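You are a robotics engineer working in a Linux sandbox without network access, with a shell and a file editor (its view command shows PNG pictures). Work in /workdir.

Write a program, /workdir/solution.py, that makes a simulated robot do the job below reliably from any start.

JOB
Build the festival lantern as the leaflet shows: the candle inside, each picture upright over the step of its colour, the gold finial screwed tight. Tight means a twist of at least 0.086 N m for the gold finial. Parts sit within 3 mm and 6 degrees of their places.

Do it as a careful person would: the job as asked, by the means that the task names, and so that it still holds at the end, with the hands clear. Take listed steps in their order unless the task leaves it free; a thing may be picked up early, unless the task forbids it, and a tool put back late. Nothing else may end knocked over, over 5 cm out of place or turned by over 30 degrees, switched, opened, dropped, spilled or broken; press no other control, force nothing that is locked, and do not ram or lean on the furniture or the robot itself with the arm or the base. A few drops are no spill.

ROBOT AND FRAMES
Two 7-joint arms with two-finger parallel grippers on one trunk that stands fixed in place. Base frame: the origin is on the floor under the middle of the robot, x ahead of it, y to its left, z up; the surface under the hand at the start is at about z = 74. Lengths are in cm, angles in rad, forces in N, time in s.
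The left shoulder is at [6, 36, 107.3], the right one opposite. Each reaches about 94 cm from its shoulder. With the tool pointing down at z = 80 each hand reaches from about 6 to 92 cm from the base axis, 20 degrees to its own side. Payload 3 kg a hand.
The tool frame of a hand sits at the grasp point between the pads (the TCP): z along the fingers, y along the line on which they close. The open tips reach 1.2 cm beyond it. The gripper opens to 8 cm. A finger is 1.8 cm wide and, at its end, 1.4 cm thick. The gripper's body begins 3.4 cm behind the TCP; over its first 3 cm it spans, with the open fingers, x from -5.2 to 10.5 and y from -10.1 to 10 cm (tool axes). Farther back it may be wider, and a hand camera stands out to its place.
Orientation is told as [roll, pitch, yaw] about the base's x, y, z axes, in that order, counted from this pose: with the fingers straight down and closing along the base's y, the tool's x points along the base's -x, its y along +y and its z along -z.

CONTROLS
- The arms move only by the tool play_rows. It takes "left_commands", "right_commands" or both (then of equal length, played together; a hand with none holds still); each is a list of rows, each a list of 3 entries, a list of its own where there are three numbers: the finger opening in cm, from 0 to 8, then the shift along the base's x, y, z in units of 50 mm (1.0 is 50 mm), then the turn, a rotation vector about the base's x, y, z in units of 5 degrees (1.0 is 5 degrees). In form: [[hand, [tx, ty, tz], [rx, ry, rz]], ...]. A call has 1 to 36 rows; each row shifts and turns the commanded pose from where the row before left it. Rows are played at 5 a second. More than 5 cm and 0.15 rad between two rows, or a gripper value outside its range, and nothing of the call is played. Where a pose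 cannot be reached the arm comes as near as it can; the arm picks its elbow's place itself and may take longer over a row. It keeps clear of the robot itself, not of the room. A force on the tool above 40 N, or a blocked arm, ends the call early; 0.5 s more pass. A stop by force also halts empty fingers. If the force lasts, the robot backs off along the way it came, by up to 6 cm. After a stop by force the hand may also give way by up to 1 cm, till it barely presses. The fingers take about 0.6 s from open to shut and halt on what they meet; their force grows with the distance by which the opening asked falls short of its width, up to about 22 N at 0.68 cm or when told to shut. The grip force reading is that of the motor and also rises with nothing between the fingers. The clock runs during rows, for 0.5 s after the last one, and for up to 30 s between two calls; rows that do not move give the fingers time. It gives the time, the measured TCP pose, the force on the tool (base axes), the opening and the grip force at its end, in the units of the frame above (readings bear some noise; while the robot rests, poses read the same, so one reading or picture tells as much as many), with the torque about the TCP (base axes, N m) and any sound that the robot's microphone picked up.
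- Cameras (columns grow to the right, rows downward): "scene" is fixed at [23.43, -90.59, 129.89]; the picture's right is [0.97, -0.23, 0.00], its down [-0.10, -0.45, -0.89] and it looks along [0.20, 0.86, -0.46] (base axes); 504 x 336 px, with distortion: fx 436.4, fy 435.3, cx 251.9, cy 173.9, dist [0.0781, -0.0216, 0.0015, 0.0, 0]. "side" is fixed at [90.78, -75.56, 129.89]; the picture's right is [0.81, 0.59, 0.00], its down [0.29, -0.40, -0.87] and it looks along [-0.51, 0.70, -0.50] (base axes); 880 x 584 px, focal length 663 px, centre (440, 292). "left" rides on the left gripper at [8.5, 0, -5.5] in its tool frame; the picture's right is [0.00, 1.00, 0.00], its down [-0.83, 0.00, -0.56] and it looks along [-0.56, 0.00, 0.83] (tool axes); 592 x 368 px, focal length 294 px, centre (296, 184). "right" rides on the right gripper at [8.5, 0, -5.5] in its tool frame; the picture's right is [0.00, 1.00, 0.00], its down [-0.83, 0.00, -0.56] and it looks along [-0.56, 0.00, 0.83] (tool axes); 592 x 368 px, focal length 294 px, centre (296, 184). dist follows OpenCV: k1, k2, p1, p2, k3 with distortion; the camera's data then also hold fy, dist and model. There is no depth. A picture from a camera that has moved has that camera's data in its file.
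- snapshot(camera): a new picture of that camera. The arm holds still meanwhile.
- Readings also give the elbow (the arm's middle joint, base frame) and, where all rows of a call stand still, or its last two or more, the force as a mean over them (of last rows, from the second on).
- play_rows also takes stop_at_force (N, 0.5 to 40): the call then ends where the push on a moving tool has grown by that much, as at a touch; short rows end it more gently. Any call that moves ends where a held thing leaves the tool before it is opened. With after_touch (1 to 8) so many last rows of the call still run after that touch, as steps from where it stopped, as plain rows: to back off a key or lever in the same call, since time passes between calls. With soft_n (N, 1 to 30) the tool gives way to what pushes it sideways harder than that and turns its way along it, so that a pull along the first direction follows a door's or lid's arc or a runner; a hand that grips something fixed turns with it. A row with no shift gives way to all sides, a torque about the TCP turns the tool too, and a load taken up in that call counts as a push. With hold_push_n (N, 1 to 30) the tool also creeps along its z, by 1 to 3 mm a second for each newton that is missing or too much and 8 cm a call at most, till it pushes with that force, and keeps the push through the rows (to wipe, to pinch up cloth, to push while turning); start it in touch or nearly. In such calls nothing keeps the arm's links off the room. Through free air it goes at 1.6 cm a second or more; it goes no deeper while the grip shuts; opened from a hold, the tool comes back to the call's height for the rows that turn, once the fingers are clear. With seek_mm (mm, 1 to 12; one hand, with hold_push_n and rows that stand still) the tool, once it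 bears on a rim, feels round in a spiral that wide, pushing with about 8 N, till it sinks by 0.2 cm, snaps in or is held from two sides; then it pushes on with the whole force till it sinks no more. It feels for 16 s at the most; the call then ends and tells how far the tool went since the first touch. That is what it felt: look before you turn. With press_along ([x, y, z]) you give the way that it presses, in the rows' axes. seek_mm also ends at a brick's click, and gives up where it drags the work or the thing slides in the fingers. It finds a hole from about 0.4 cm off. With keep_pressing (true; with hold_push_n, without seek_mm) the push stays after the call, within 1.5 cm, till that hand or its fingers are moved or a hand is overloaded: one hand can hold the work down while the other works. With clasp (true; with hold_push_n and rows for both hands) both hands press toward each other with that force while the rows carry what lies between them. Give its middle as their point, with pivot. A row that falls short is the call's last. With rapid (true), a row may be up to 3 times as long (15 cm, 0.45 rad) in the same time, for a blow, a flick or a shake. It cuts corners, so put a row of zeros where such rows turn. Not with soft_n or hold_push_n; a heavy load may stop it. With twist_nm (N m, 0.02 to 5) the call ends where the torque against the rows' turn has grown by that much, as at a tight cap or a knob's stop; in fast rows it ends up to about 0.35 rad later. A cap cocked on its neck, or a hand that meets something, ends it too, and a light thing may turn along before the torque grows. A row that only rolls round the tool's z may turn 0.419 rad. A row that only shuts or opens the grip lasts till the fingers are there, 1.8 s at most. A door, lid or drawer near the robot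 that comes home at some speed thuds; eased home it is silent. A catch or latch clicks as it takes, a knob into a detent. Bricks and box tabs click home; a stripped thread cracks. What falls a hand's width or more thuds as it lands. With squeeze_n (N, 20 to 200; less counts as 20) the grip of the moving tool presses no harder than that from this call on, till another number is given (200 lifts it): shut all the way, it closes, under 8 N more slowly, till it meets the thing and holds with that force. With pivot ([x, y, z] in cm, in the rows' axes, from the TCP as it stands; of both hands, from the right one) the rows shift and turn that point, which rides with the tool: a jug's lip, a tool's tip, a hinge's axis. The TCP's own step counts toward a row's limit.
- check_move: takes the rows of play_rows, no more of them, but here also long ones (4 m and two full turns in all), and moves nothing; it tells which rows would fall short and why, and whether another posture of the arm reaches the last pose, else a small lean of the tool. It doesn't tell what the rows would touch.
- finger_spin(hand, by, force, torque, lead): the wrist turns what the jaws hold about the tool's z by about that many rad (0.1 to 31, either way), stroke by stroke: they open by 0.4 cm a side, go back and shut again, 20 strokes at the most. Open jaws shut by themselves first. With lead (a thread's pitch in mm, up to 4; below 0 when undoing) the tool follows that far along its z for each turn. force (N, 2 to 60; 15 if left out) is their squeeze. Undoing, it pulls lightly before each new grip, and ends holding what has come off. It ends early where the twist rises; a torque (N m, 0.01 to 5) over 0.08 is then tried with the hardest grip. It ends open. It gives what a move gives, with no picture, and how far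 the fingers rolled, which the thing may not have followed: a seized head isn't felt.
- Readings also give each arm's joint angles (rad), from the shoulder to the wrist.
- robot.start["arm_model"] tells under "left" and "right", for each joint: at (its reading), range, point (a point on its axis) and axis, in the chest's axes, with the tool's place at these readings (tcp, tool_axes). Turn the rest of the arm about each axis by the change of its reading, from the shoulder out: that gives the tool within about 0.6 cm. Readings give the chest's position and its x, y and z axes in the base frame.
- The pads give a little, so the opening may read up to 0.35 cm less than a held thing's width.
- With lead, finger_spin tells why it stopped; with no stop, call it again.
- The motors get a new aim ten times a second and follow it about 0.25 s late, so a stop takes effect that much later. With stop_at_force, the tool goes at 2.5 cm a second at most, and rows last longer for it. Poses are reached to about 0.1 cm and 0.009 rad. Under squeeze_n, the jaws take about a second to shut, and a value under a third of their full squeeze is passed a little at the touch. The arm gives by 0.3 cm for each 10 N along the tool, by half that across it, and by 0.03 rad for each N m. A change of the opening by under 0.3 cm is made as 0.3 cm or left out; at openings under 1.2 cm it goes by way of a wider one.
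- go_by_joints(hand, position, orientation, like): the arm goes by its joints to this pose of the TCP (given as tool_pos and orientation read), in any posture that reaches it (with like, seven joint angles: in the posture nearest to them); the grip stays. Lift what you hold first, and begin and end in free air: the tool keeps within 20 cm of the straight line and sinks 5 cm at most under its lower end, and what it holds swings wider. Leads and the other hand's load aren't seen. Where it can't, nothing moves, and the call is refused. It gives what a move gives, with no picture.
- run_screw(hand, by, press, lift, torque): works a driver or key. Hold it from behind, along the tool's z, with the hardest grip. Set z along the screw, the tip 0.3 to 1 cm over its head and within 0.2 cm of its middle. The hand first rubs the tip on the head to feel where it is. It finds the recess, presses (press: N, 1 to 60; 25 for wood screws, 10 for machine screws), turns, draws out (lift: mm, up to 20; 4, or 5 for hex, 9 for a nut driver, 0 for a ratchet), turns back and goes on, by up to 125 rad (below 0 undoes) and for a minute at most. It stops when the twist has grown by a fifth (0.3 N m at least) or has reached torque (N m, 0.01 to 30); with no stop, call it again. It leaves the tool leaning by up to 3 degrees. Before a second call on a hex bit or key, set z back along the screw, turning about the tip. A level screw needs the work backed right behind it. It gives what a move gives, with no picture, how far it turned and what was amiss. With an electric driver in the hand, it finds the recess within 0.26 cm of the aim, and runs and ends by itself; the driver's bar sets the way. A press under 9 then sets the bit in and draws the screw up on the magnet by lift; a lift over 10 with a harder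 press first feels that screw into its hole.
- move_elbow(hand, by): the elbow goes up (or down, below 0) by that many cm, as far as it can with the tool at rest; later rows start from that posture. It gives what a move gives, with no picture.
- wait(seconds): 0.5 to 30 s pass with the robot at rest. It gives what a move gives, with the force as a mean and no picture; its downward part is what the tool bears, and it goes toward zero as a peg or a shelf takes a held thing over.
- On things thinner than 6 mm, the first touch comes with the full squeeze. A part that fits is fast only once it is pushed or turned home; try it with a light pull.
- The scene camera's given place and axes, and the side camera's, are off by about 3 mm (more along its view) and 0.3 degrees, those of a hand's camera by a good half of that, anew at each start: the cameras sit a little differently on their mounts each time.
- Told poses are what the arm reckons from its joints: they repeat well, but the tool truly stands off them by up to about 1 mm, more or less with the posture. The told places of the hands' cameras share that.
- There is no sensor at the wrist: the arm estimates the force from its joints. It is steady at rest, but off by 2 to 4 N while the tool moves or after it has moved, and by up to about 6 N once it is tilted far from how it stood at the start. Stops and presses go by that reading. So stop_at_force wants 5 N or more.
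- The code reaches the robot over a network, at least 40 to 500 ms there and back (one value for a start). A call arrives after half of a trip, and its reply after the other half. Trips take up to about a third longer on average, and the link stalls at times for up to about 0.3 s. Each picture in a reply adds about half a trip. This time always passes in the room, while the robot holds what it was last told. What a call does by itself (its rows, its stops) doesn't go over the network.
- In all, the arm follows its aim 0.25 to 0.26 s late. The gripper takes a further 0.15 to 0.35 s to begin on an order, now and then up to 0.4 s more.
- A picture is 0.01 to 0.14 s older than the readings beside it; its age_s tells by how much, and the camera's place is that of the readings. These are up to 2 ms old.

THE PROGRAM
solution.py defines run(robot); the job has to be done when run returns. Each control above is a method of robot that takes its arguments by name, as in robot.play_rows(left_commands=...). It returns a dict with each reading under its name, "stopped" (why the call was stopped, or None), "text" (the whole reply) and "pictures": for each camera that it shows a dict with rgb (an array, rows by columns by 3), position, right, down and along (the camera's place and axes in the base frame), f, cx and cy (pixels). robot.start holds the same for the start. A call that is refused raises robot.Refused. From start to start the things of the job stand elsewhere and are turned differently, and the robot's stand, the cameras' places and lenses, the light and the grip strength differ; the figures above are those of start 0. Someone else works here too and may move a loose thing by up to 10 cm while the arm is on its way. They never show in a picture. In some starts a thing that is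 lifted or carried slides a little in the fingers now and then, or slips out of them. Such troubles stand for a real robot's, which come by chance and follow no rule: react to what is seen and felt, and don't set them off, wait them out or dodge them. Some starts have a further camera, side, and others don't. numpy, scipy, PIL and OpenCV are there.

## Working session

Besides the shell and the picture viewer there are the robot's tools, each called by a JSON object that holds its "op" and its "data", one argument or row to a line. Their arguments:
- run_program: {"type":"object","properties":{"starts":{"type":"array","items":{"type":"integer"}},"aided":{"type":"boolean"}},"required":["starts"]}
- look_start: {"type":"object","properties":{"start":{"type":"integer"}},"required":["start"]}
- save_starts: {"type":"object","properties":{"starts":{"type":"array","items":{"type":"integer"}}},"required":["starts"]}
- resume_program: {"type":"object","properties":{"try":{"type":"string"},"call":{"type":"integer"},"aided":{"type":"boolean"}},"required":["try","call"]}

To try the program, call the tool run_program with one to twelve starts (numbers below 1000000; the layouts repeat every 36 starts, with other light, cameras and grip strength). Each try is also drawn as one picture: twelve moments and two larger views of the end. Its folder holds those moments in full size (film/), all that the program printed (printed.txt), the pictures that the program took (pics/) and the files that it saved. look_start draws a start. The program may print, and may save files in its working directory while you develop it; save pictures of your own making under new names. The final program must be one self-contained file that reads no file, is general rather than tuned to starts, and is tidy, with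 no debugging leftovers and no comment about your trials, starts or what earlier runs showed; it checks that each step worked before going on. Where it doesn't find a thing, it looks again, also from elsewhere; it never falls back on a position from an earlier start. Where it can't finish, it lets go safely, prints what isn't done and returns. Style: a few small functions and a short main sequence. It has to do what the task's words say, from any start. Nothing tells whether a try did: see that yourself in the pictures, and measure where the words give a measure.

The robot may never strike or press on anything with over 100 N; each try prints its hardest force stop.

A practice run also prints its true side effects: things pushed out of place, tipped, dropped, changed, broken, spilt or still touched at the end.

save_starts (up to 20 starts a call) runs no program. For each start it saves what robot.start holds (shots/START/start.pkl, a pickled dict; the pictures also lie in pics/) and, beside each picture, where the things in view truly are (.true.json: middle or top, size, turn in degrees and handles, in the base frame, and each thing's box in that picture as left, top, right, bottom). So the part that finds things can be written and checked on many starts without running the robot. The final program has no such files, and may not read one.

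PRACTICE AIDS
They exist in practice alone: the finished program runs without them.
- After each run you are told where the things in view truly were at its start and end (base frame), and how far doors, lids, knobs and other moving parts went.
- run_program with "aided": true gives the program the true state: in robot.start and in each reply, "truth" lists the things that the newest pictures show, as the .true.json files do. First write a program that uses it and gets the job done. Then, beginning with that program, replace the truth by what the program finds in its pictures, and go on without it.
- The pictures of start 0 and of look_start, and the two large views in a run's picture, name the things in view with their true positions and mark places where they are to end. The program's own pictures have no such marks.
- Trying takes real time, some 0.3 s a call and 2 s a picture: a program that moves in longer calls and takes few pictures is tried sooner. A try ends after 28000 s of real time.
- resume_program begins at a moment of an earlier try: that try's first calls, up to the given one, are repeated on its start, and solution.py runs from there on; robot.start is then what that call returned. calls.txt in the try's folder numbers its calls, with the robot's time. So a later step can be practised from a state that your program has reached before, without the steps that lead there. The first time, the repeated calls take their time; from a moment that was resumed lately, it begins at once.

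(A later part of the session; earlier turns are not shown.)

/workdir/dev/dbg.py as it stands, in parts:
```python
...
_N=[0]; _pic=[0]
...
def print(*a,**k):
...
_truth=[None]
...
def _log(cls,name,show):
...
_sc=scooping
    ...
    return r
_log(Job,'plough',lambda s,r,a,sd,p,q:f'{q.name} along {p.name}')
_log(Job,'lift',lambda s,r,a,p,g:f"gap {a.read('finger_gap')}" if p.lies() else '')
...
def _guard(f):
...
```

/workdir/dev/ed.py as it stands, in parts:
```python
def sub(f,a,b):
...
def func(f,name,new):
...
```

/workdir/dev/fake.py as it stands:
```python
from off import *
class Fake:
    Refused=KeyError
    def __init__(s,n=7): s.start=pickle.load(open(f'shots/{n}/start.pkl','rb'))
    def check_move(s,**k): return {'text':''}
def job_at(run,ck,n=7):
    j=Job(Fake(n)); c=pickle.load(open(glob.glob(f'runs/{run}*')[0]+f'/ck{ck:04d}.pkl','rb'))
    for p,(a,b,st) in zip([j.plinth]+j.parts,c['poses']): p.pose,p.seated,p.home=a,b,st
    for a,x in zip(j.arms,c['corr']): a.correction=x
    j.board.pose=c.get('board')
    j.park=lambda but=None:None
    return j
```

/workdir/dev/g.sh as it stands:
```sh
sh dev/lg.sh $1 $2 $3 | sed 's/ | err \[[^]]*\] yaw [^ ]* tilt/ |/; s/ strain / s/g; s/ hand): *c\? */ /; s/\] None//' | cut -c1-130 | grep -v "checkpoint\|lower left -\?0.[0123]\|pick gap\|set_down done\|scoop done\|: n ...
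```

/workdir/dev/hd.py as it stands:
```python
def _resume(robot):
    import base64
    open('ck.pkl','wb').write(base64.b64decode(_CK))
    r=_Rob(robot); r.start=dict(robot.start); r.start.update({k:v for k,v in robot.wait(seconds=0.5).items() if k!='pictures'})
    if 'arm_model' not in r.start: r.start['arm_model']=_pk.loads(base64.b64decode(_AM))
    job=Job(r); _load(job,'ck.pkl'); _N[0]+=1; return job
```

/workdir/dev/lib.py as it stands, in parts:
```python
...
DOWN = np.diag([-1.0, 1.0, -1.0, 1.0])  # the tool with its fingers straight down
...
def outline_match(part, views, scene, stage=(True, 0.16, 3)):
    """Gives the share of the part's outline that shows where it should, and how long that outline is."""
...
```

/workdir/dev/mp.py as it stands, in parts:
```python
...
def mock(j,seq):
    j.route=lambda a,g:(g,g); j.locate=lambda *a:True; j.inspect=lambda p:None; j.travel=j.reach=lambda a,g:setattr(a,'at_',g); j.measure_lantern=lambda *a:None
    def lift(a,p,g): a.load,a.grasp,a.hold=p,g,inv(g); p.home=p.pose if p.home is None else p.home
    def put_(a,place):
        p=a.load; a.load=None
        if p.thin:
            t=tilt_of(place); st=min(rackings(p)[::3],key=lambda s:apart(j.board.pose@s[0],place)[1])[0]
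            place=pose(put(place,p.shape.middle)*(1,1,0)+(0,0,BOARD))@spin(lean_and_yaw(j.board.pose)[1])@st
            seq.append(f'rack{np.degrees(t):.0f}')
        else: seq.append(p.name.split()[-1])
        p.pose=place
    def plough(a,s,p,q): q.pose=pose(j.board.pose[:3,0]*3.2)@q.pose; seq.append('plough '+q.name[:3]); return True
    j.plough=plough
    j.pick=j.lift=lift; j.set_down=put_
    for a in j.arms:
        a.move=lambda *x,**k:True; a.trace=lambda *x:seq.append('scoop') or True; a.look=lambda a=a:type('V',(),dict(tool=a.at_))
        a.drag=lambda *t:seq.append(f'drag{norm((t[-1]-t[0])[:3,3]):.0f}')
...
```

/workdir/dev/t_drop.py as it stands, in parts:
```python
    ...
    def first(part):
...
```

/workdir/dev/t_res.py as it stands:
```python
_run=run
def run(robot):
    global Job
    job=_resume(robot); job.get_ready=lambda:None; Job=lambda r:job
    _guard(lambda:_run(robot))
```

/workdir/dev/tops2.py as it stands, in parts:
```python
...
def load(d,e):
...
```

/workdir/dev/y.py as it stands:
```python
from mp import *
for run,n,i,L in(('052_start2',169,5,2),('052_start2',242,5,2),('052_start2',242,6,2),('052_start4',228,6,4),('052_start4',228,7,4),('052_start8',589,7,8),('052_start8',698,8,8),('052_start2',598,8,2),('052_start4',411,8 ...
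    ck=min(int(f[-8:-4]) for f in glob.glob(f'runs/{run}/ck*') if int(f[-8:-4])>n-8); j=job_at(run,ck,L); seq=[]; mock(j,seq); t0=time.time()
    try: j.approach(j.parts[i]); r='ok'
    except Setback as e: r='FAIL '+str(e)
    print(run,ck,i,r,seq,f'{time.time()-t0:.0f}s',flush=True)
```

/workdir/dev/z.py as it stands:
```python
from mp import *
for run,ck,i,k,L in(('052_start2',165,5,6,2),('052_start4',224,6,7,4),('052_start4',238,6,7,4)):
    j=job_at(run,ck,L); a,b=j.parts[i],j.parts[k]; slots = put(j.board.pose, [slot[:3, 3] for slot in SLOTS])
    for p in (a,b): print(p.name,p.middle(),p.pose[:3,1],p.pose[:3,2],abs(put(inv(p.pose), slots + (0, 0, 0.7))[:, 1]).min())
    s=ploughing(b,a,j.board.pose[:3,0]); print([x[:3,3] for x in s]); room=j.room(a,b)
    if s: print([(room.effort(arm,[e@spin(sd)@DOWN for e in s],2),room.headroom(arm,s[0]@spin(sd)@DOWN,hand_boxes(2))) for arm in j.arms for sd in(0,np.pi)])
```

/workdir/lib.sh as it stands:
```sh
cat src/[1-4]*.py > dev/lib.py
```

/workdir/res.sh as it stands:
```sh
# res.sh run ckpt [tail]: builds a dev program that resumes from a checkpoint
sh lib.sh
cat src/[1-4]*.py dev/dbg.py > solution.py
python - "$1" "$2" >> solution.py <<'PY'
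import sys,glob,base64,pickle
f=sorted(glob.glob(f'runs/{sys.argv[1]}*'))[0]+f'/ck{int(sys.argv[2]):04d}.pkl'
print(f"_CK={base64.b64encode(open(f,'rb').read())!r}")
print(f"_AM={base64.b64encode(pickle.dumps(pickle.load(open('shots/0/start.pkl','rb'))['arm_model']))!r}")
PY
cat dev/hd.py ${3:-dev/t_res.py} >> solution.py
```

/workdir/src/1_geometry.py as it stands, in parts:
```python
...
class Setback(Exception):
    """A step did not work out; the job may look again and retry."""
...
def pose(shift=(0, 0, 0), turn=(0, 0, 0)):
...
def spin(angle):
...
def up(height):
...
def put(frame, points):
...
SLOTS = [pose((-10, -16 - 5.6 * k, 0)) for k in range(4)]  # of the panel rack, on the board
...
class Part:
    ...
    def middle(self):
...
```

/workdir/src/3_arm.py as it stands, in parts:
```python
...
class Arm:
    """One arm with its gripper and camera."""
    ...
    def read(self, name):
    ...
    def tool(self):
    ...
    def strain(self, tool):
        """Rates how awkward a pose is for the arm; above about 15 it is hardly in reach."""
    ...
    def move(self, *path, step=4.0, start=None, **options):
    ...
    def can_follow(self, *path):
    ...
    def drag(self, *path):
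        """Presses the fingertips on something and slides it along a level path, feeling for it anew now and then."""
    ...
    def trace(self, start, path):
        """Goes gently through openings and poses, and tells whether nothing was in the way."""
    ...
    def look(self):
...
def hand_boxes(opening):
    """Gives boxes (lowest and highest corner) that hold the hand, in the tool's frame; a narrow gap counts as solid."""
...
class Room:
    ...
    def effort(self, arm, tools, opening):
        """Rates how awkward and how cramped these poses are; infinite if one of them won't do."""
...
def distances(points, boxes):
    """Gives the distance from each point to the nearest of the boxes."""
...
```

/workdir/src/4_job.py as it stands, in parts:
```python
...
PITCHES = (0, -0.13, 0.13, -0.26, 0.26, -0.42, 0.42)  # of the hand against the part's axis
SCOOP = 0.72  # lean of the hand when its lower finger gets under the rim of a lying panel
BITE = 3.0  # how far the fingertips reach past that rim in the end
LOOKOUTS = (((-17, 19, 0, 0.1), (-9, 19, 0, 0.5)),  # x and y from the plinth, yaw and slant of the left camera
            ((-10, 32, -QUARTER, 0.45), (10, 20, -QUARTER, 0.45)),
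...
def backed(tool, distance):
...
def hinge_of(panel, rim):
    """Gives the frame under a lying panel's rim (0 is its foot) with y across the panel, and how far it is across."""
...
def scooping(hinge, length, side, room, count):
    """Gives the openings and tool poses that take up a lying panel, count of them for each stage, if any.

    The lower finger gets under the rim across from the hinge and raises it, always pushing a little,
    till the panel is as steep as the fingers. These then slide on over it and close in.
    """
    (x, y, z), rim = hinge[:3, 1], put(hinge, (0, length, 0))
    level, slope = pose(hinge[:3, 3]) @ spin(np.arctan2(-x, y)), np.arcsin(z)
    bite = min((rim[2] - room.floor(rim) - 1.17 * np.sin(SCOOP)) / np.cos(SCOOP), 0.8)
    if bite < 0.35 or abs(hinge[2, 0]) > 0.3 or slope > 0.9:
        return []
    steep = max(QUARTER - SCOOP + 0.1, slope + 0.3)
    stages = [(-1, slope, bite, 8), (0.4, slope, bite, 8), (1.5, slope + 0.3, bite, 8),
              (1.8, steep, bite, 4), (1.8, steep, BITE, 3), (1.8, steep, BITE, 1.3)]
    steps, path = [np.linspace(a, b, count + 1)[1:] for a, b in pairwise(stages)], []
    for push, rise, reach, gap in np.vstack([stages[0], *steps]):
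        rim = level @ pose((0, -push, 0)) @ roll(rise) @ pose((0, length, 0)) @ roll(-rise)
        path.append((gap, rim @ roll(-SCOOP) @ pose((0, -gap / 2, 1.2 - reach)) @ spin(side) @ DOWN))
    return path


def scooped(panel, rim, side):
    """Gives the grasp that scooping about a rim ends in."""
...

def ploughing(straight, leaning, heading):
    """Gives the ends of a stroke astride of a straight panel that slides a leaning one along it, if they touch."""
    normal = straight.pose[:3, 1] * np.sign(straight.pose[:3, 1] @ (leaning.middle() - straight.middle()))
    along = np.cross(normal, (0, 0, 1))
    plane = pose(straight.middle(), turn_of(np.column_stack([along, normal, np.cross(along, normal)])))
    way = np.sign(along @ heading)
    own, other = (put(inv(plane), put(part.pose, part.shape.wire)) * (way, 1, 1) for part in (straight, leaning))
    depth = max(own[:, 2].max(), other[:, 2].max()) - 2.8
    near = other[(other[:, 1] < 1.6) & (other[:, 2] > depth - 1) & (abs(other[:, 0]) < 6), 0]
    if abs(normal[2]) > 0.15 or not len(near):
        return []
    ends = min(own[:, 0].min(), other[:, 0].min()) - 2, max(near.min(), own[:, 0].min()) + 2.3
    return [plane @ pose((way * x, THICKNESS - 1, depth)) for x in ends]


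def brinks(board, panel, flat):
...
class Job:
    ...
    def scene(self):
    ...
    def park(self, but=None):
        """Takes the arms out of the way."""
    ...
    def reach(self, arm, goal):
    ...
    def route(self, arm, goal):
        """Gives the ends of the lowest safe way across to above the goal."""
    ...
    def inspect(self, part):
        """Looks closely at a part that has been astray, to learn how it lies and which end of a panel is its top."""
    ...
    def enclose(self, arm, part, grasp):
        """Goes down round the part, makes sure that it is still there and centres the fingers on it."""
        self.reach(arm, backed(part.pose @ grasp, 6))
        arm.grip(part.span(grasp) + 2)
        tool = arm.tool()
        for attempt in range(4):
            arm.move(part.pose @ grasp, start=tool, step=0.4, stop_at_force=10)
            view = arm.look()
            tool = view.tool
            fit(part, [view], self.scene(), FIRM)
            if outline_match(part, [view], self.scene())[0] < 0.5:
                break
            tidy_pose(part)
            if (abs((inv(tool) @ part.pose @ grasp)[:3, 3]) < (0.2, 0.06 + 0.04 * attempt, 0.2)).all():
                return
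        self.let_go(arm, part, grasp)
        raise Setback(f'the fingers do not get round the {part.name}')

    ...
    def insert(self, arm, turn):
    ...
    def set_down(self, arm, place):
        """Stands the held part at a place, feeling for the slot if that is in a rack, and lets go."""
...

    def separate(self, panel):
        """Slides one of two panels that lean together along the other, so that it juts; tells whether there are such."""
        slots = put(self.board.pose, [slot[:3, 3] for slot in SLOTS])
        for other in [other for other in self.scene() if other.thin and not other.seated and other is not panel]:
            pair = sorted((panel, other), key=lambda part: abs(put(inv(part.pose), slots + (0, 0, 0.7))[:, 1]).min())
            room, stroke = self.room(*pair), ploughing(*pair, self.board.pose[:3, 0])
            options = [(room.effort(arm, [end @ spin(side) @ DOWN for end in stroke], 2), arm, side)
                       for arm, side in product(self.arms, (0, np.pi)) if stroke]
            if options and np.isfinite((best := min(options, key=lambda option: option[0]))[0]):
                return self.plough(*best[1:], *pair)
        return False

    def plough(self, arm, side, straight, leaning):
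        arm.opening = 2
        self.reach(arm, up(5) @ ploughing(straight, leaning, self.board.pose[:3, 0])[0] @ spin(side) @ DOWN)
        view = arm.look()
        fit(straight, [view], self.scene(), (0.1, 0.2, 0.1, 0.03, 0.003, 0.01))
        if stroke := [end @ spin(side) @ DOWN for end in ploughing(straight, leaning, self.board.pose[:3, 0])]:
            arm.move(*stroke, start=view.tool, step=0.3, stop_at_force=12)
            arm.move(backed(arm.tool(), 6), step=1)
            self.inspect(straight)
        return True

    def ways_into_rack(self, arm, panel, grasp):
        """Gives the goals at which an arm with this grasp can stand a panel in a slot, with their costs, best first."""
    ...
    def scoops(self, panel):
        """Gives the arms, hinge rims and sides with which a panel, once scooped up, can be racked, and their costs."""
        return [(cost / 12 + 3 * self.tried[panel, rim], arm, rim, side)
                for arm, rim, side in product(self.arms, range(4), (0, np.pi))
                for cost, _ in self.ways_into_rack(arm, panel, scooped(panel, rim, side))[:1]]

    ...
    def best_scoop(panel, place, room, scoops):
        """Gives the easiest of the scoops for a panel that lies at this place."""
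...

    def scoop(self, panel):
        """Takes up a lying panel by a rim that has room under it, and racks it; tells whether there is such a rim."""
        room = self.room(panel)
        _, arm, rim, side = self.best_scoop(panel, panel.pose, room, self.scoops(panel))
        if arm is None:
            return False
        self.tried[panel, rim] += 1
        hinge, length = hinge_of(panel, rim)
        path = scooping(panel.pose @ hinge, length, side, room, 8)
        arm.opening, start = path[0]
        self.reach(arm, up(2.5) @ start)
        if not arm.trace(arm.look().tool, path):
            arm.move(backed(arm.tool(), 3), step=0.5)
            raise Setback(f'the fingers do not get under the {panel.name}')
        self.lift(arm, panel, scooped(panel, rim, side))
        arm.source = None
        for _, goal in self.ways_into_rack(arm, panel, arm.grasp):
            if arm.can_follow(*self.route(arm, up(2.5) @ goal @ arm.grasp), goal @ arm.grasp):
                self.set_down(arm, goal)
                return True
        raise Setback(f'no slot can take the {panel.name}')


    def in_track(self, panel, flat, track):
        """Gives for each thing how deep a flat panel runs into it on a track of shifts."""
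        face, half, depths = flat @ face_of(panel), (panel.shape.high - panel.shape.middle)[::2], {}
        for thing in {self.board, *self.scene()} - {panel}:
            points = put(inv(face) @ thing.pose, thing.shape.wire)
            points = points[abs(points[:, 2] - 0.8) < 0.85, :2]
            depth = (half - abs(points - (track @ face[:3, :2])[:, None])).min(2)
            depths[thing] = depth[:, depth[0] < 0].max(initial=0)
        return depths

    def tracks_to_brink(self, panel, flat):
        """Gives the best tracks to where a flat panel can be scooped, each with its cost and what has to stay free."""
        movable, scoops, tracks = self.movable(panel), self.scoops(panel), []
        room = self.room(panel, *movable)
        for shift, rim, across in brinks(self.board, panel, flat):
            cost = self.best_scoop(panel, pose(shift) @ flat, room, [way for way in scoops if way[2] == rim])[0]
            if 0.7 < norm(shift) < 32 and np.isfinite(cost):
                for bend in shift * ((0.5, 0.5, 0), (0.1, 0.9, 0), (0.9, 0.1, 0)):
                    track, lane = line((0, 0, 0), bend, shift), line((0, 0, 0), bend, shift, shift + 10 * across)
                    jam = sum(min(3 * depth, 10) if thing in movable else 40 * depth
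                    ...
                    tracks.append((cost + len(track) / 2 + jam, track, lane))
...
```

```bash
cd /workdir && python - <<'E'
import sys; sys.path.insert(0,'dev')
from ed import *
func('j','ploughing','''
def ploughing(straight, leaning, heading):
    """Gives the ends of a stroke astride of a straight panel that slides a leaning one along it, if they touch."""
    x, y, z = straight.pose[:3, 1] * np.sign(straight.pose[:3, 1] @ (leaning.middle() - straight.middle()))
    plane = pose(straight.middle()) @ spin(np.arctan2(-x, y))
    way = np.sign(plane[:3, 0] @ heading)
    own, other = (put(inv(plane) @ part.pose, part.shape.wire) * (way, 1, 1) for part in (straight, leaning))
    height = max(own[:, 2].max(), other[:, 2].max()) - 2.6
    face = own[own[:, 2] > height - 1.2, 1].max(initial=-1)
    near = other[(other[:, 1] < face + 1.4) & (other[:, 2] > height - 0.8) & (abs(other[:, 0]) < 6), 0]
    if abs(z) > 0.17 or not len(near):
        return []
    ends = min(own[:, 0].min(), other[:, 0].min()) - 2, max(near.min(), own[:, 0].min()) + 2.3
    return [plane @ pose((way * x, face + 0.15 - 1, height)) for x in ends]
''')
func('j','separate','''
    def separate(self, panel):
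        """Slides one of two panels that lean together along the other, so that it juts; tells whether it could."""
        def off_slot(part):
            slots = put(inv(part.pose) @ self.board.pose, [put(slot, (0, 0, 1)) for slot in SLOTS])
            return abs(slots[:, 1]).min() + 5 * abs(part.pose[2, 1])

        for other in [other for other in self.scene() if other.thin and not other.seated and other is not panel]:
            pair = sorted((panel, other), key=off_slot)
            room, stroke = self.room(*pair), ploughing(*pair, self.board.pose[:3, 0])
            options = [(room.effort(arm, [end @ spin(side) @ DOWN for end in stroke], 2), arm, side)
                       for arm, side in product(self.arms, (0, np.pi)) if stroke]
            if options and np.isfinite((best := min(options, key=lambda option: option[0]))[0]):
                self.plough(*best[1:], *pair)
                return True
        return False
''')
sub('j',"""            self.inspect(straight)
        return True
""","""        self.inspect(straight)
        self.inspect(leaning)
""")
E
sh lib.sh; sed -i "s/,('052_start2',242,5,2),('052_start2',242,6,2)//; s/,('052_start2',598,8,2),('052_start4',411,8,4)//" dev/y.py; python dev/y.py
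```

```text
052_start2 165 5 ok ['plough pur'] 6s
052_start4 224 6 FAIL no hand can take the orange panel [] 7s
052_start4 224 7 FAIL no hand can take the blue panel [] 6s
052_start8 606 7 ok ['plough blu'] 7s
052_start8 717 8 ok ['plough blu'] 7s
```

```bash
cd /workdir && cat >> dev/z.py <<'E'
    for e in s: print('hr',[[round(distances(put(inv(e@DOWN),room.points),hand_boxes(2)[k:k+1]).min(),1) for k in range(7)]],[round(arm.strain(e@spin(sd)@DOWN)) for arm in j.arms for sd in(0,np.pi)],j.arms[1].shoulder)
E
python dev/z.py | tail -n 6
```

```text
orange panel [ 38.26 -30.16  80.63] [-0.  -0.8  0.6] [0.  0.6 0.8] 0.749965139538304
blue panel [ 38.22 -27.15  80.58] [-0.01  0.99 -0.1 ] [-0.01  0.1   0.99] 0.46565459065535464
[array([ 31.78, -26.3 ,  83.24]), array([ 36.14, -26.27,  83.24])]
[(np.float64(9.553527466671497), np.float64(0.8814227127394303)), (np.float64(12.107386328604889), np.float64(0.8814227127394303)), (inf, np.float64(0.8814227127394303)), (inf, np.float64(0.8814227127394303))]
hr [[np.float64(4.2), np.float64(1.9), np.float64(4.2), np.float64(0.9), np.float64(0.9), np.float64(2.5), np.float64(9.5)]] [6, 9, 48, 45] [  6.01 -36.   107.28]
hr [[np.float64(4.2), np.float64(1.8), np.float64(4.1), np.float64(0.4), np.float64(0.9), np.float64(2.5), np.float64(9.5)]] [6, 8, 6, 3] [  6.01 -36.   107.28]
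```

```bash
cd /workdir && python - <<'E'
import sys; sys.path.insert(0,'dev')
from ed import *
sub('j',"face + 0.15 - 1, height))","face + 0.15 - ASTRIDE / 2, height))")
sub('j',"for end in stroke], 2), arm, side)","for end in stroke], ASTRIDE), arm, side)")
sub('j',"        arm.opening = 2\n","        arm.opening = ASTRIDE\n")
sub('j',"LOOKOUTS = (((","ASTRIDE = 1.5  # opening of the fingers when they run along a panel\nLOOKOUTS = (((")
E
sh lib.sh; python dev/y.py; grep "=== drop" runs/052_start8/log.txt; sh res.sh 052_start2 154 dev/t_c.py
```

```text
052_start2 165 5 ok ['plough pur'] 7s
052_start4 224 6 ok ['plough ora', 'rack0'] 13s
052_start4 224 7 ok ['plough ora'] 6s
052_start8 606 7 ok ['plough blu'] 7s
052_start8 717 8 ok ['plough blu'] 6s
=== drop purple panel call 152 row 3 [ 50.57 -35.44  98.64]
=== drop orange panel call 345 row 4 [ 51.66 -27.25 100.37]
=== drop blue panel call 570 row 7 [ 54.55 -19.6  100.05]
```

{"op": "resume_program", "data": {
  "try": "052_start2",
  "call": 154,
  "aided": true
}}

```text
start 2: the program ran to its end; ended at 418 s after 82 calls; force stops 0; side effects: none; picture: runs/053_start2/film.png
truly, at the start (base frame, cm): lantern plinth middle [64.8, -4.6, 76.4], turned 107.0 degrees; battery candle middle [46.9, 0.1, 77.8], turned -51.0 degrees; lantern post middle [52.6, 31.9, 81.4], turned -89.0 degrees; lantern post middle [52.7, 25.9, 81.4], turned -89.0 degrees; lantern post middle [52.8, 19.9, 81.4], turned -89.0 degrees; lantern post middle [52.9, 13.9, 81.4], turned -89.0 degrees; yellow picture panel middle [52.3, -16.6, 80.4], turned 1.0 degrees; blue picture panel middle [52.4, -22.2, 80.4], turned 1.0 degrees; orange picture panel middle [52.5, -27.8, 80.4], turned 1.0 degrees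; purple picture panel middle [52.5, -33.4, 80.4], turned 1.0 degrees; top frame middle [66.8, 15.5, 79.3], turned -179.0 degrees; large roof middle [72.8, -30.7, 76.7], turned -108.0 degrees; small roof middle [73.1, 37.6, 76.5], turned 33.0 degrees; gold finial middle [43.9, -28.7, 76.2], turned 138.0 degrees; green craft board middle [62.1, -0.4, 75.3], turned -89.0 degrees; lantern leaflet middle [97.5, 22.4, 87.3], turned -78.0 degrees
truly, at the end (base frame, cm): lantern plinth middle [64.9, -4.6, 76.4], turned 107.0 degrees; battery candle middle [64.9, -4.7, 79.3], turned -79.0 degrees; lantern post middle [68.2, 1.7, 82.8], turned -73.0 degrees; lantern post middle [58.6, -1.3, 82.8], turned -73.0 degrees; lantern post middle [71.1, -7.9, 82.8], turned -73.0 degrees; lantern post middle [61.6, -10.8, 82.8], turned -73.0 degrees; yellow picture panel middle [52.3, -16.6, 80.4], turned 1.0 degrees; blue picture panel middle [52.4, -22.2, 80.4], turned 1.0 degrees; orange picture panel middle [52.5, -27.3, 80.4], turned 1.0 degrees; purple picture panel middle [58.0, -29.0, 80.1], turned 1.0 degrees; top frame middle [66.8, 15.5, 79.3], turned -179.0 degrees; large roof middle [72.8, -30.7, 76.7], turned -108.0 degrees; small roof middle [73.1, 37.6, 76.5], turned 33.0 degrees; gold finial middle [43.9, -28.7, 76.2], turned 138.0 degrees
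Setback: the fingers do not get round the purple panel.
Setback: the fingers do not get round the purple panel.
```

```bash
cd /workdir && sed 's/  */ /g' runs/053_start2/log.txt | grep -v "search [^po]\|search post\|fit board" | cut -c1-165 | sed -n 3,26p; python dev/pv.py 053 182 193
```

```text
 [166] search orange panel 0.89 at [ 52.712 -27.314 80.285] tilt 6.2 yaw 0.6 | err [ 0.21 -0.01 -0.12] yaw -0.4 tilt 6.2/6
=== checkpoint 166 survey
 [170] search purple panel 1.87 at [ 54.782 -28.38 80.427] tilt 14.7 yaw -177.4 | err [-0.02 0.12 0.13] yaw -0.4 tilt 14.7/15
[170] inspect purple panel at [ 54.782 -28.38 80.427] tilt 15 slope 75 board [62.23 -0.293 75.2 0. 0. 0.01 ] | err [-0.02 0.12 0.13] yaw -0.4 tilt 14.7/15
[170] plan purple panel: none
[170] plan purple panel: none
 [173] fit orange panel d=[ 0.041 -0.069 0.092 -0.099 0. 0. ] out=0.79/28 det=1.00/38 | err [0.18 0.01 0.05] yaw -0.4 tilt 5.6/6
 [180] search orange panel 1.76 at [ 52.461 -27.207 80.561] tilt 5.7 yaw 0.8 | err [-0.04 0.09 0.16] yaw -0.2 tilt 5.7/6
[180] inspect orange panel at [ 52.461 -27.207 80.561] tilt 6 slope 84 board [62.209 -0.327 75.2 0. 0. 0.011] | err [-0.04 0.09 0.16] yaw -0.2 tilt 5.7/6
 [184] search purple panel 1.87 at [ 57.995 -28.942 80.276] tilt 21.8 yaw -179.4 | err [-0. 0.06 0.18] yaw -0.4 tilt 21.8/22
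[184] inspect purple panel at [ 57.995 -28.942 80.276] tilt 22 slope 68 board [62.215 -0.294 75.2 0. 0. 0.01 ] | err [-0. 0.06 0.18] yaw -0.4 tilt 21.8/22
[184] plough purple panel along orange panel
=== checkpoint 184 shifted purple panel
 [188] search purple panel 1.90 at [ 57.985 -28.85 80.202] tilt 21.7 yaw -179.5 | err [-0.02 0.15 0.1 ] yaw -0.5 tilt 21.7/22
[188] inspect purple panel at [ 57.985 -28.85 80.202] tilt 22 slope 68 board [62.186 -0.239 75.2 0. 0. 0.011] | err [-0.02 0.15 0.1 ] yaw -0.5 tilt 21.7/22
[189] plan purple panel: right take [ 60.3 -27.6 83.3] lean 22 yaw 0 strain 1.0 give [68.9 -8.7 86.6] lean 0 yaw 14 strain 0.2
 [193] search purple panel 1.44 at [ 58.14 -28.956 80.187] tilt 22.1 yaw 0.6 | err [0.14 0.04 0.09] yaw -0.4 tilt 22.1/22
 [197] fit purple panel d=[-0.065 -0.056 -0.003 0.001 -0. -0.001] out=0.49/32 det=0.83/36 | err [ 0.07 -0.01 0.11] yaw -0.4 tilt 22.0/22
[199] pick SETBACK the fingers do not get round the purple panel
[199] install SETBACK the fingers do not get round the purple panel
Setback: the fingers do not get round the purple panel.
 [201] swing right [1.2, -34.82, 139.6] moved 0.04
 [210] search purple panel 1.79 at [ 58.007 -28.733 80.068] tilt 22.1 yaw 0.4 | err [ 0.01 0.27 -0.03] yaw -0.6 tilt 22.1/22
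 [210] search orange panel 1.23 at [ 52.425 -26.949 80.419] tilt 5.6 yaw 0.4 | err [-0.07 0.35 0.02] yaw -0.6 tilt 5.6/6
```

View /workdir/dev/a.png

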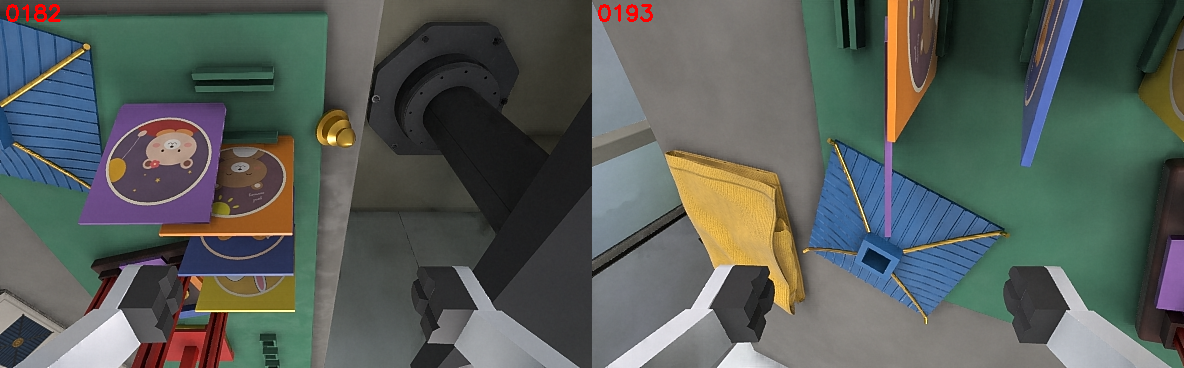

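```bash
cd /workdir && python - <<'E'
import sys; sys.path.insert(0,'dev')
from ed import *
sub('j',"max(near.min(), own[:, 0].min()) + 2.3","max(near.min() + 0.6, own[:, 0].min() + 2.8)")
sub('j',"if outline_match(part, [view], self.scene())[0] < 0.5:","if outline_match(part, [view], self.scene())[0] < 0.3:")
E
cat > dev/t_s.py <<'E'
# scoop trials at several leans: lifts the panel, lays it back, and goes again
def run(robot):
    job=_resume(robot); p=job.parts[5]; n=[0]
    def back(arm,goal):
        arm.move(up(-1.5)@arm.tool(),step=.4); arm.load=None
        hinge,length=hinge_of(p,_last[2]); path=_path[0][::-1]
        arm.trace(arm.tool(),path); arm.move(up(5)@arm.tool(),step=1); p.pose=_pose[0]; print(f'=== lean {SCOOP} OK')
    job.set_down=back; bs=job.best_scoop; _last=[]; _path=[0]; _pose=[0]
    def bs2(panel,place,room,ways):
        r=bs(panel,place,room,ways); _last[:]=r
        if r[1] and place is panel.pose: h,l=hinge_of(panel,r[2]); _path[0]=_sc(place@h,l,r[3],room,4); _pose[0]=place
        return r
    job.best_scoop=bs2
    def go():
        global SCOOP
        for SCOOP in (.72,.62,.54,.82,.72,.62,.54,.82,.72,.62,.54,.66):
            job.tried.clear()
            try:
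                for _ in range(4):
                    job.inspect(p)
                    if job.scoop(p) or not job.drag(p): break
            except Setback as e: print(f'=== lean {SCOOP} FAIL {e}')
            if p.pose is None: p.pose=_pose[0]
    _guard(go)
E
sh res.sh 052_start13 244 dev/t_s.py
```

```text
(no output)
```

{"op": "resume_program", "data": {
  "try": "052_start13",
  "call": 244,
  "aided": true
}}

```text
start 13: the program ran to its end; ended at 854 s after 142 calls; force stops 2, the hardest at 45 N; side effects: none; picture: runs/054_start13/film.png
truly, at the start (base frame, cm): lantern plinth middle [50.9, 1.2, 76.4], turned -114.0 degrees; battery candle middle [30.9, 25.3, 77.8], turned -26.0 degrees; lantern post middle [38.5, 36.3, 81.4], turned -90.0 degrees; lantern post middle [38.5, 30.3, 81.4], turned -90.0 degrees; lantern post middle [38.5, 24.3, 81.4], turned -90.0 degrees; lantern post middle [38.5, 18.3, 81.4], turned -90.0 degrees; yellow picture panel middle [37.5, -12.2, 80.4], turned 0.0 degrees; blue picture panel middle [37.5, -17.8, 80.4], turned 0.0 degrees; orange picture panel middle [37.5, -23.4, 80.4], turned 0.0 degrees; purple picture panel middle [37.5, -29.0, 80.4], turned 0.0 degrees; top frame middle [56.0, 21.6, 79.3], turned -90.0 degrees; large roof middle [59.2, -20.5, 76.7], turned -16.0 degrees; small roof middle [55.9, 38.2, 76.6], turned 14.0 degrees; gold finial middle [28.8, -20.7, 75.6], turned -108.0 degrees; green craft board middle [47.5, 3.8, 75.3], turned -90.0 degrees; lantern leaflet middle [83.3, 25.4, 87.3], turned -100.0 degrees
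truly, at the end (base frame, cm): lantern plinth middle [50.9, 1.2, 76.4], turned -114.0 degrees; battery candle middle [50.9, 1.2, 79.3], turned 73.0 degrees; lantern post middle [48.5, 7.8, 82.8], turned 155.0 degrees; lantern post middle [57.6, 3.7, 82.8], turned -115.0 degrees; lantern post middle [44.2, -1.3, 82.8], turned -114.0 degrees; lantern post middle [53.4, -5.4, 82.8], turned -115.0 degrees; yellow picture panel middle [37.5, -12.2, 80.4], turned 0.0 degrees; blue picture panel middle [37.5, -17.8, 80.4], turned 0.0 degrees; orange picture panel middle [55.6, -0.8, 82.8], turned 65.0 degrees; purple picture panel middle [50.5, -28.9, 75.3], turned 76.0 degrees; top frame middle [56.0, 21.6, 79.3], turned -90.0 degrees; large roof middle [60.9, -15.8, 76.7], turned -21.0 degrees; small roof middle [55.9, 38.2, 76.6], turned 14.0 degrees; gold finial middle [28.8, -20.7, 75.6], turned -108.0 degrees; yellow t-shirt middle [66.6, -46.2, 75.2], its own corners (two of the hem, then the upper outer ends) [[54.1, -39.1, 74.2], [55.4, -38.8, 75.2], [64.2, -47.2, 75.6], [64.7, -48.8, 74.5]], the middle of its top edge [56.8, -53.3, 74.9], 25% lying open; green craft board middle [47.5, 3.8, 75.3], turned -90.0 degrees
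```

```bash
cd /workdir; sh dev/g.sh 054_start13 0 2000 | cut -c1-110 | sed 's/ tilt .* slope/ slope/' | head -70
```

```text
[249] inspect purple at [ 49.8 -31.5 75.4] slope 0 | 89.9/90
[249] scooping length 8.8 slope -0.0 across [-0.2 -0.9] z 783.1
[252] cross right short 0.0 0.0 elbow 18.4 [ 17.8 -58. 128.3] at [ 49.2 -34.1 80.8] lean 41 yaw 167 s7.0
[254] STOP row 12 (right the force on the tool passed its limit at 45 N (the readin [([0.0, 0.6, -3.3], [49.3,
=== lean 0.7 FAIL the fingers do not get under the purple
[259] inspect purple at [ 49.8 -31.5 75.4] slope 0 | 89.8/90
[259] scooping length 8.8 slope -0.0 across [-0.2 -0.9] z 779.8
[261] cross right short 2.6 0.3 elbow -4.0 [ 20.4 -34.1 136.4] at [ 49.5 -33.6 83.1] lean 28 yaw 151 s3.5
=== lean 0.6 FAIL the right arm falls short of its aim
[266] inspect purple at [ 49.8 -31.5 75.5] slope 0 | 89.8/90
[266] scooping length 8.8 slope 0.0 across [-0.2 -0.9] z 777.9
[269] cross right short 0.0 0.0 elbow 13.1 [ 20.7 -51.7 131.9] at [ 49.4 -33.7 80.3] lean 31 yaw 168 s5.5
[275] lift gap 0.2
=== lean 0.5 OK
[284] inspect purple at [ 50.9 -28.9 75.4] slope 1 | 89.0/90
[284] drag False to [ 3.3 -32.8 0.2]
[289] inspect purple at [ 50.9 -29.0 75.4] slope 1 | 89.1/90
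[291] STOP row 13 (right [([0.0, -0.8, -0.4], [50.9, -29.0, 76.7])
[293] drag True to [ 2.4 -35.2 0.1 ]
[297] inspect purple at [ 50.1 -31.1 75.5] slope 0 | 89.9/90
[297] scooping length 8.8 slope -0.0 across [-0.2 -0.9] z 783.1
[300] cross right short 0.0 0.0 elbow 18.6 [ 18.0 -58. 128.2] at [ 49.5 -33.8 80.8] lean 41 yaw 166 s6.8
[302] STOP row 15 (right [([-1.0, -1.0, -2.3], [49.6, -32.9, 78.4])
=== lean 0.7 FAIL the fingers do not get under the purple
[307] inspect purple at [ 50.2 -30.8 75.4] slope 0 | 89.9/90
[307] scooping length 8.8 slope -0.0 across [-0.2 -0.9] z 779.8
[309] cross right short 2.6 0.3 elbow -3.9 [ 20.4 -34.0 136.4] at [ 49.8 -32.9 83.1] lean 28 yaw 150 s3.4
=== lean 0.6 FAIL the right arm falls short of its aim
[313] inspect purple at [ 50.2 -30.8 75.4] slope 0 | 89.8/90
[313] scooping length 8.8 slope -0.0 across [-0.2 -0.9] z 776.9
[315] cross right short 2.3 0.2 elbow -4.2 [ 20.6 -33.4 136.3] at [ 49.6 -32.7 82.5] lean 25 yaw 152 s3.3
=== lean 0.5 FAIL the right arm falls short of its aim
[319] inspect purple at [ 50.2 -30.8 75.4] slope 0 | 89.8/90
[319] drag False to [ 2.6 -34.7 0.2]
[323] inspect purple at [ 50.2 -30.8 75.4] slope 0 | 89.7/90
[323] scooping length 8.8 slope -0.0 across [-0.2 -0.9] z 783.1
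[326] cross right short 0.0 0.0 elbow 17.3 [ 18.8 -56.7 129.1] at [ 49.6 -33.4 80.9] lean 41 yaw 165 s6.7
[328] STOP row 14 (right the force on the tool passed its limit at 40 N (the readin [([-0.7, -0.1, -1.5], [49.
=== lean 0.7 FAIL the fingers do not get under the purple
[333] inspect purple at [ 50.3 -30.6 75.3] slope 1 | 89.5/90
[333] scooping length 8.8 slope 0.0 across [-0.2 -0.9] z 779.8
[336] cross right short 0.0 0.0 elbow 15.2 [ 20.4 -53.9 130.4] at [ 49.8 -33. 80.4] lean 35 yaw 166 s5.8
[342] lift SETBACK the fingers missed the purple
=== lean 0.6 FAIL the fingers missed the purple
[346] inspect purple at [ 50.9 -28.3 75.4] slope 1 | 89.1/90
[349] STOP row 14 (right [([1.4, -1.6, 0.2], [50.9, -28.2, 76.7])
[351] drag True to [ 2.4 -35.2 0.1 ]
[355] inspect purple at [ 50.2 -31.2 75.4] slope 0 | 89.9/90
[355] scooping length 8.8 slope -0.0 across [-0.2 -0.9] z 777.2
[358] cross right short 0.0 0.0 elbow 13.1 [ 21. -51.6 131.8 ] at [ 49.7 -33.3 80.3] lean 31 yaw 166 s5.3
[364] lift SETBACK the fingers missed the purple
=== lean 0.5 FAIL the fingers missed the purple
[368] inspect purple at [ 50.8 -28.8 75.4] slope 1 | 89.0/90
[371] STOP row 13 (right [([1.8, -1.2, 0.0], [50.8, -28.8, 76.7])
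[373] drag True to [ 2.4 -35.2 0.1 ]
[377] inspect purple at [ 50.0 -31.2 75.4] slope 0 | 89.9/90
[377] scooping length 8.8 slope -0.0 across [-0.2 -0.9] z 781.2
[380] cross right short 0.0 0.0 elbow 16.7 [ 19.0 -55.9 129.6 ] at [ 49.5 -33.7 80.7] lean 38 yaw 166 s6.3
[386] lift SETBACK the fingers missed the purple
=== lean 0.6 FAIL the fingers missed the purple
```

```bash
cd /workdir && python - <<'E'
import sys; sys.path.insert(0,'dev')
from ed import *
sub('j',"- 1.17 * np.sin(SCOOP)) / np.cos(SCOOP), 0.8)\n    if bite < 0.35","- 1.4 * np.sin(SCOOP) - SKIM) / np.cos(SCOOP), 0.8)\n    if bite < 0.05")
sub('j',"SCOOP = 0.72 ","SCOOP = 0.6 ")
sub('j',"BITE = 3.0 ","SKIM = 0.15  # how far that finger stays over the floor, on which it would stick\nBITE = 3.0 ")
sub('j',"how far the fingertips reach past that rim in the end","how far the fingertips reach past the rim in the end")
func('j','best_scoop','''
    def scoops_at(panel, place, room, scoops):
        """Gives those of the scoops that will do for a panel that lies at this place, the easiest first."""
        options = []
        for cost, arm, rim, side in scoops:
            hinge, length = hinge_of(panel, rim)
            path = scooping(place @ hinge, length, side, room, 1)
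            efforts = list(takewhile(np.isfinite, (room.effort(arm, [up(0.2) @ tool], gap) for gap, tool in path)))
            if path and len(efforts) == len(path):
                options.append((cost + max(efforts), arm, rim, side))
        return sorted(options, key=lambda option: option[0])
''')
func('j','scoop','''
    def scoop(self, panel):
        """Takes up a lying panel by a rim that has room under it, and racks it; tells whether there is such a rim."""
        room = self.room(panel)
        for _, arm, rim, side in self.scoops_at(panel, panel.pose, room, self.scoops(panel)):
            self.tried[panel, arm, rim, side] += 1
            hinge, length = hinge_of(panel, rim)
            path = scooping(panel.pose @ hinge, length, side, room, 8)
            self.park(but=arm)
            if arm.can_follow(*self.route(arm, up(2.5) @ path[0][1]), *(tool for _, tool in path[::8])):
                self.get_under(arm, panel, path)
                self.lift(arm, panel, scooped(panel, rim, side))
                self.rack(arm)
                return True
        return False

    def get_under(self, arm, panel, path):
        """Feels for the floor with the lower finger, and follows the path just over it."""
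        arm.opening, start = path[0]
        self.reach(arm, up(2.5) @ start)
        touched = not arm.move(up(-0.8) @ start, start=arm.look().tool, step=0.2, stop_at_force=6)
        tool = arm.look().tool
        rise = up(max((tool - start)[2, 3] + SKIM, -0.2) if touched else 0)
        if rise[2, 3] > 0.6 or not arm.trace(tool, [(gap, rise @ goal) for gap, goal in path]):
            arm.move(backed(arm.tool(), 3), step=0.5)
            raise Setback(f'the fingers do not get under the {panel.name}')

    def rack(self, arm):
        """Stands the held panel in a slot, as near to upright as the hand can."""
        arm.source = None
        for _, goal in self.ways_into_rack(arm, arm.load, arm.grasp):
            if arm.can_follow(*self.route(arm, up(2.5) @ goal @ arm.grasp), goal @ arm.grasp):
                return self.set_down(arm, goal)
        raise Setback(f'no slot can take the {arm.load.name}')
''')
sub('j',"3 * self.tried[panel, rim], arm","3 * self.tried[panel, arm, rim, side], arm")
sub('j',"""            cost = self.best_scoop(panel, pose(shift) @ flat, room, [way for way in scoops if way[2] == rim])[0]
            if 0.7 < norm(shift) < 32 and np.isfinite(cost):
""","""            by_rim = [way for way in scoops if way[2] == rim and 0.7 < norm(shift) < 32]
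            for cost, *_ in self.scoops_at(panel, pose(shift) @ flat, room, by_rim)[:1]:
""")
sub('d',"_log(Job,'plough'","_tr=Arm.trace\ndef _tr2(a,s,p): print(f'[{_N[0]}] trace from z {s[2,3]*10:.1f} to {p[0][1][2,3]*10:.1f} f',a.read('wrist_force')); return _tr(a,s,p)\nArm.trace=_tr2\n_log(Job,'plough'")
sub('dev/mp.py',"a.move=lambda *x,**k:True;","a.move=lambda *x,**k:True; a.can_follow=lambda *x:True;")
E
cat > dev/t_s.py <<'E'
# scoop trials at several leans: lifts the panel, lays it back, and goes again
def run(robot):
    job=_resume(robot); p=job.parts[5]; S={}; gu=job.get_under
    def gu2(arm,panel,path): S.update(path=path,pose=panel.pose); gu(arm,panel,path)
    def back(arm):
        arm.move(up(-1.7)@arm.tool(),step=.4); arm.load=None
        _tr(arm,arm.tool(),[(g,up(.3)@t) for g,t in S['path'][::-2]]); arm.move(up(5)@arm.tool(),step=1); p.pose=S['pose']; print(f'=== lean {SCOOP*100} OK')
    job.rack=back; job.get_under=gu2
    def go():
        global SCOOP
        for SCOOP in (.6,.54,.66,.6,.54,.66,.6,.54,.66):
            job.tried.clear()
            try:
                for _ in range(4):
                    job.inspect(p)
                    if job.scoop(p) or not job.drag(p): break
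            except Setback as e: print(f'=== lean {SCOOP*100} FAIL {e}')
            if p.pose is None: p.pose=S['pose']
    _guard(go)
E
ls runs/052_start33/ck02*; sh res.sh 052_start33 262 dev/t_s.py
```

```text
runs/052_start33/ck0204.pkl
runs/052_start33/ck0228.pkl
runs/052_start33/ck0242.pkl
runs/052_start33/ck0252.pkl
runs/052_start33/ck0262.pkl
runs/052_start33/ck0287.pkl
runs/052_start33/ck0297.pkl
```

{"op": "resume_program", "data": {
  "try": "052_start33",
  "call": 262,
  "aided": true
}}

```text
start 33: the program ran to its end; ended at 904 s after 177 calls; force stops 1, the hardest at 40 N; side effects: la bear on the floor; picture: runs/055_start33/film.png
truly, at the start (base frame, cm): lantern plinth middle [48.6, -7.3, 76.4], turned -91.0 degrees; battery candle middle [29.3, -6.8, 77.8], turned 78.0 degrees; lantern post middle [34.1, 25.4, 81.4], turned -91.0 degrees; lantern post middle [34.0, 19.4, 81.4], turned -91.0 degrees; lantern post middle [33.9, 13.4, 81.4], turned -91.0 degrees; lantern post middle [33.8, 7.4, 81.4], turned -91.0 degrees; yellow picture panel middle [32.4, -23.1, 80.4], turned -1.0 degrees; blue picture panel middle [32.3, -28.7, 80.4], turned -1.0 degrees; orange picture panel middle [32.2, -34.2, 80.4], turned -1.0 degrees; purple picture panel middle [32.1, -39.8, 80.4], turned -1.0 degrees; top frame middle [49.5, 9.4, 79.3], turned -97.0 degrees; large roof middle [52.3, -37.2, 76.7], turned 24.0 degrees; small roof middle [42.3, 30.8, 76.4], turned 9.0 degrees; gold finial middle [23.7, -30.0, 76.2], turned -50.0 degrees; lantern leaflet middle [72.4, 13.3, 87.3], turned -92.0 degrees; green craft board middle [42.6, -7.2, 75.3], turned -91.0 degrees
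truly, at the end (base frame, cm): lantern plinth middle [48.6, -7.3, 76.4], turned -91.0 degrees; battery candle middle [48.7, -7.3, 79.3], turned 32.0 degrees; lantern post middle [43.7, -2.3, 82.8], turned 179.0 degrees; lantern post middle [53.7, -2.4, 82.8], turned -91.0 degrees; lantern post middle [43.6, -12.2, 82.8], turned -90.0 degrees; lantern post middle [53.6, -12.4, 82.8], turned -91.0 degrees; yellow picture panel middle [32.4, -23.0, 80.4], turned -1.0 degrees; blue picture panel middle [32.3, -28.6, 80.4], turned -1.0 degrees; orange picture panel middle [-1.4, 37.8, 0.1], turned -58.0 degrees; purple picture panel middle [53.8, -26.3, 75.3], turned 78.0 degrees; top frame middle [49.5, 9.4, 79.3], turned -97.0 degrees; large roof middle [32.7, -4.9, 76.7], turned 0.0 degrees; small roof middle [42.3, 30.9, 76.4], turned 9.0 degrees; gold finial middle [23.7, -30.0, 76.2], turned -49.0 degrees; green craft board middle [42.6, -7.2, 75.3], turned -91.0 degrees; yellow t-shirt middle [61.6, -56.1, 75.2], its own corners (two of the hem, then the upper outer ends) [[49.1, -49.0, 74.2], [50.4, -48.7, 75.2], [59.2, -57.2, 75.6], [59.7, -58.8, 74.5]], the middle of its top edge [51.9, -63.3, 74.9], 25% lying open
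```

```bash
cd /workdir; cat runs/055_start33/log.txt | grep "=== lean\|trace\|scooping\|CRASH\|drag \|limit\|check:" | sed 's/  */ /g' | cut -c1-110 | head -60
```

```text
[267] scooping length 8.8 slope 0.01 across [-0.196 -0.981] z 781.9
[273] trace from z 781.7 to 783.2 f [-2.1 0.5 4.6]
=== lean 60.0 FAIL the fingers missed the purple panel
[282] scooping length 8.8 slope -0.00 across [-0.2 -0.98] z 779.6
[287] trace from z 779.5 to 781.0 f [-0.9 -1.8 3.2]
=== lean 54.0 FAIL the fingers missed the purple panel
[307] drag True to [ 14.837 -23.574 0.15 ]
[311] scooping length 10.5 slope 0.00 across [ 0.983 -0.185] z 784.1
[316] trace from z 783.7 to 785.2 f [-2.8 -2. 2.9]
=== lean 66.0 FAIL the fingers missed the purple panel
[329] drag True to [ 14.828 -21.622 0.15 ]
[333] scooping length 10.5 slope -0.00 across [ 0.983 -0.186] z 781.9
[339] trace from z 781.7 to 783.2 f [-3.2 -0.4 2.2]
=== lean 60.0 FAIL the fingers missed the purple panel
[348] scooping length 10.5 slope -0.00 across [ 0.981 -0.193] z 779.6
[353] trace from z 779.4 to 780.9 f [-2.9 -1.7 2.4]
=== lean 54.0 FAIL the fingers missed the purple panel
 [365] STOP stopped in row 5 (right hand): the force on the tool passed its limit at 40 N (the reading [([-1.0
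[366] drag True to [ 14.832 -19.599 0.15 ]
[374] drag True to [ 14.833 -21.594 0.15 ]
[378] scooping length 10.5 slope -0.00 across [ 0.981 -0.196] z 784.1
[383] trace from z 784.2 to 785.7 f [-4.6 -1.7 2.9]
=== lean 66.0 FAIL the fingers missed the purple panel
[392] scooping length 10.5 slope 0.00 across [ 0.98 -0.2 ] z 781.9
[398] trace from z 781.4 to 782.9 f [-3.6 -0.2 3. ]
=== lean 60.0 FAIL the fingers missed the purple panel
[411] drag True to [ 14.833 -19.595 0.15 ]
[415] scooping length 10.5 slope -0.00 across [ 0.98 -0.201] z 779.6
[420] trace from z 779.3 to 780.8 f [-1.9 -1.7 1.3]
=== lean 54.0 FAIL the fingers missed the purple panel
[429] scooping length 10.5 slope 0.00 across [ 0.978 -0.207] z 784.1
[434] trace from z 783.7 to 785.2 f [-2.8 -3. 3. ]
=== lean 66.0 FAIL the fingers missed the purple panel
```

```bash
cd /workdir && cat > dev/t_s.py <<'E'
def run(robot):
    job=_resume(robot); p=job.parts[5]; S={}
    def tp():
        th=_truth[0]; th=th.get('things',[]) if isinstance(th,dict) else th
        return [(t['centre'],t['tilt']) for t in th if 'purple' in t['name']]
    def trace(arm,start,path):
        for a,b in((0,9),(9,11),(11,14),(14,18)):
            _tr(arm,start,path[a:b]); v=arm.look(); start=v.tool; print('=== stage',b,v.n,tp(),start[:3,3],arm.read('wrist_force'))
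        _tr(arm,start,[(g,up(.2)@t) for g,t in path[16::-2]]); return False
    Arm.trace=trace
    def go():
        global SCOOP,SKIM
        for SCOOP,SKIM in ((.6,.15),(.72,.05),(.85,0),(.66,0)):
            job.tried.clear(); print('=== lean',SCOOP,SKIM)
            with suppress(Setback):
                for _ in range(4):
                    job.inspect(p)
                    if job.scoop(p) or not job.drag(p): break
    _guard(go)
E
sh res.sh 052_start33 262 dev/t_s.py
```

```text
(no output)
```

{"op": "resume_program", "data": {
  "try": "052_start33",
  "call": 262,
  "aided": true
}}

```text
start 33: the program ran to its end; ended at 588 s after 48 calls; force stops 0; side effects: la bear on the floor; picture: runs/056_start33/film.png
truly, at the start (base frame, cm): lantern plinth middle [48.6, -7.3, 76.4], turned -91.0 degrees; battery candle middle [29.3, -6.8, 77.8], turned 78.0 degrees; lantern post middle [34.1, 25.4, 81.4], turned -91.0 degrees; lantern post middle [34.0, 19.4, 81.4], turned -91.0 degrees; lantern post middle [33.9, 13.4, 81.4], turned -91.0 degrees; lantern post middle [33.8, 7.4, 81.4], turned -91.0 degrees; yellow picture panel middle [32.4, -23.1, 80.4], turned -1.0 degrees; blue picture panel middle [32.3, -28.7, 80.4], turned -1.0 degrees; orange picture panel middle [32.2, -34.2, 80.4], turned -1.0 degrees; purple picture panel middle [32.1, -39.8, 80.4], turned -1.0 degrees; top frame middle [49.5, 9.4, 79.3], turned -97.0 degrees; large roof middle [52.3, -37.2, 76.7], turned 24.0 degrees; small roof middle [42.3, 30.8, 76.4], turned 9.0 degrees; gold finial middle [23.7, -30.0, 76.2], turned -50.0 degrees; lantern leaflet middle [72.4, 13.3, 87.3], turned -92.0 degrees; green craft board middle [42.6, -7.2, 75.3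], turned -91.0 degrees
truly, at the end (base frame, cm): lantern plinth middle [48.6, -7.3, 76.4], turned -91.0 degrees; battery candle middle [48.6, -7.3, 79.3], turned 32.0 degrees; lantern post middle [43.7, -2.3, 82.8], turned 179.0 degrees; lantern post middle [53.6, -2.4, 82.8], turned -91.0 degrees; lantern post middle [43.6, -12.2, 82.8], turned -90.0 degrees; lantern post middle [53.6, -12.4, 82.8], turned -91.0 degrees; yellow picture panel middle [32.4, -23.1, 80.4], turned -1.0 degrees; blue picture panel middle [32.3, -28.7, 80.4], turned -1.0 degrees; purple picture panel middle [41.9, -39.2, 75.3], turned 78.0 degrees; top frame middle [49.5, 9.4, 79.3], turned -97.0 degrees; large roof middle [32.7, -4.9, 76.7], turned 0.0 degrees; small roof middle [42.3, 30.8, 76.4], turned 9.0 degrees; gold finial middle [23.7, -30.0, 76.2], turned -49.0 degrees; yellow t-shirt middle [61.6, -56.1, 75.2], its own corners (two of the hem, then the upper outer ends) [[49.1, -49.0, 74.2], [50.4, -48.7, 75.2], [59.2, -57.2, 75.6], [59.7, -58.8, 74.5]], the middle of its top edge [51.9, -63.3, 74.9], 25% lying open; green craft board middle [42.6, -7.2, 75.3], turned -91.0 degrees
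```

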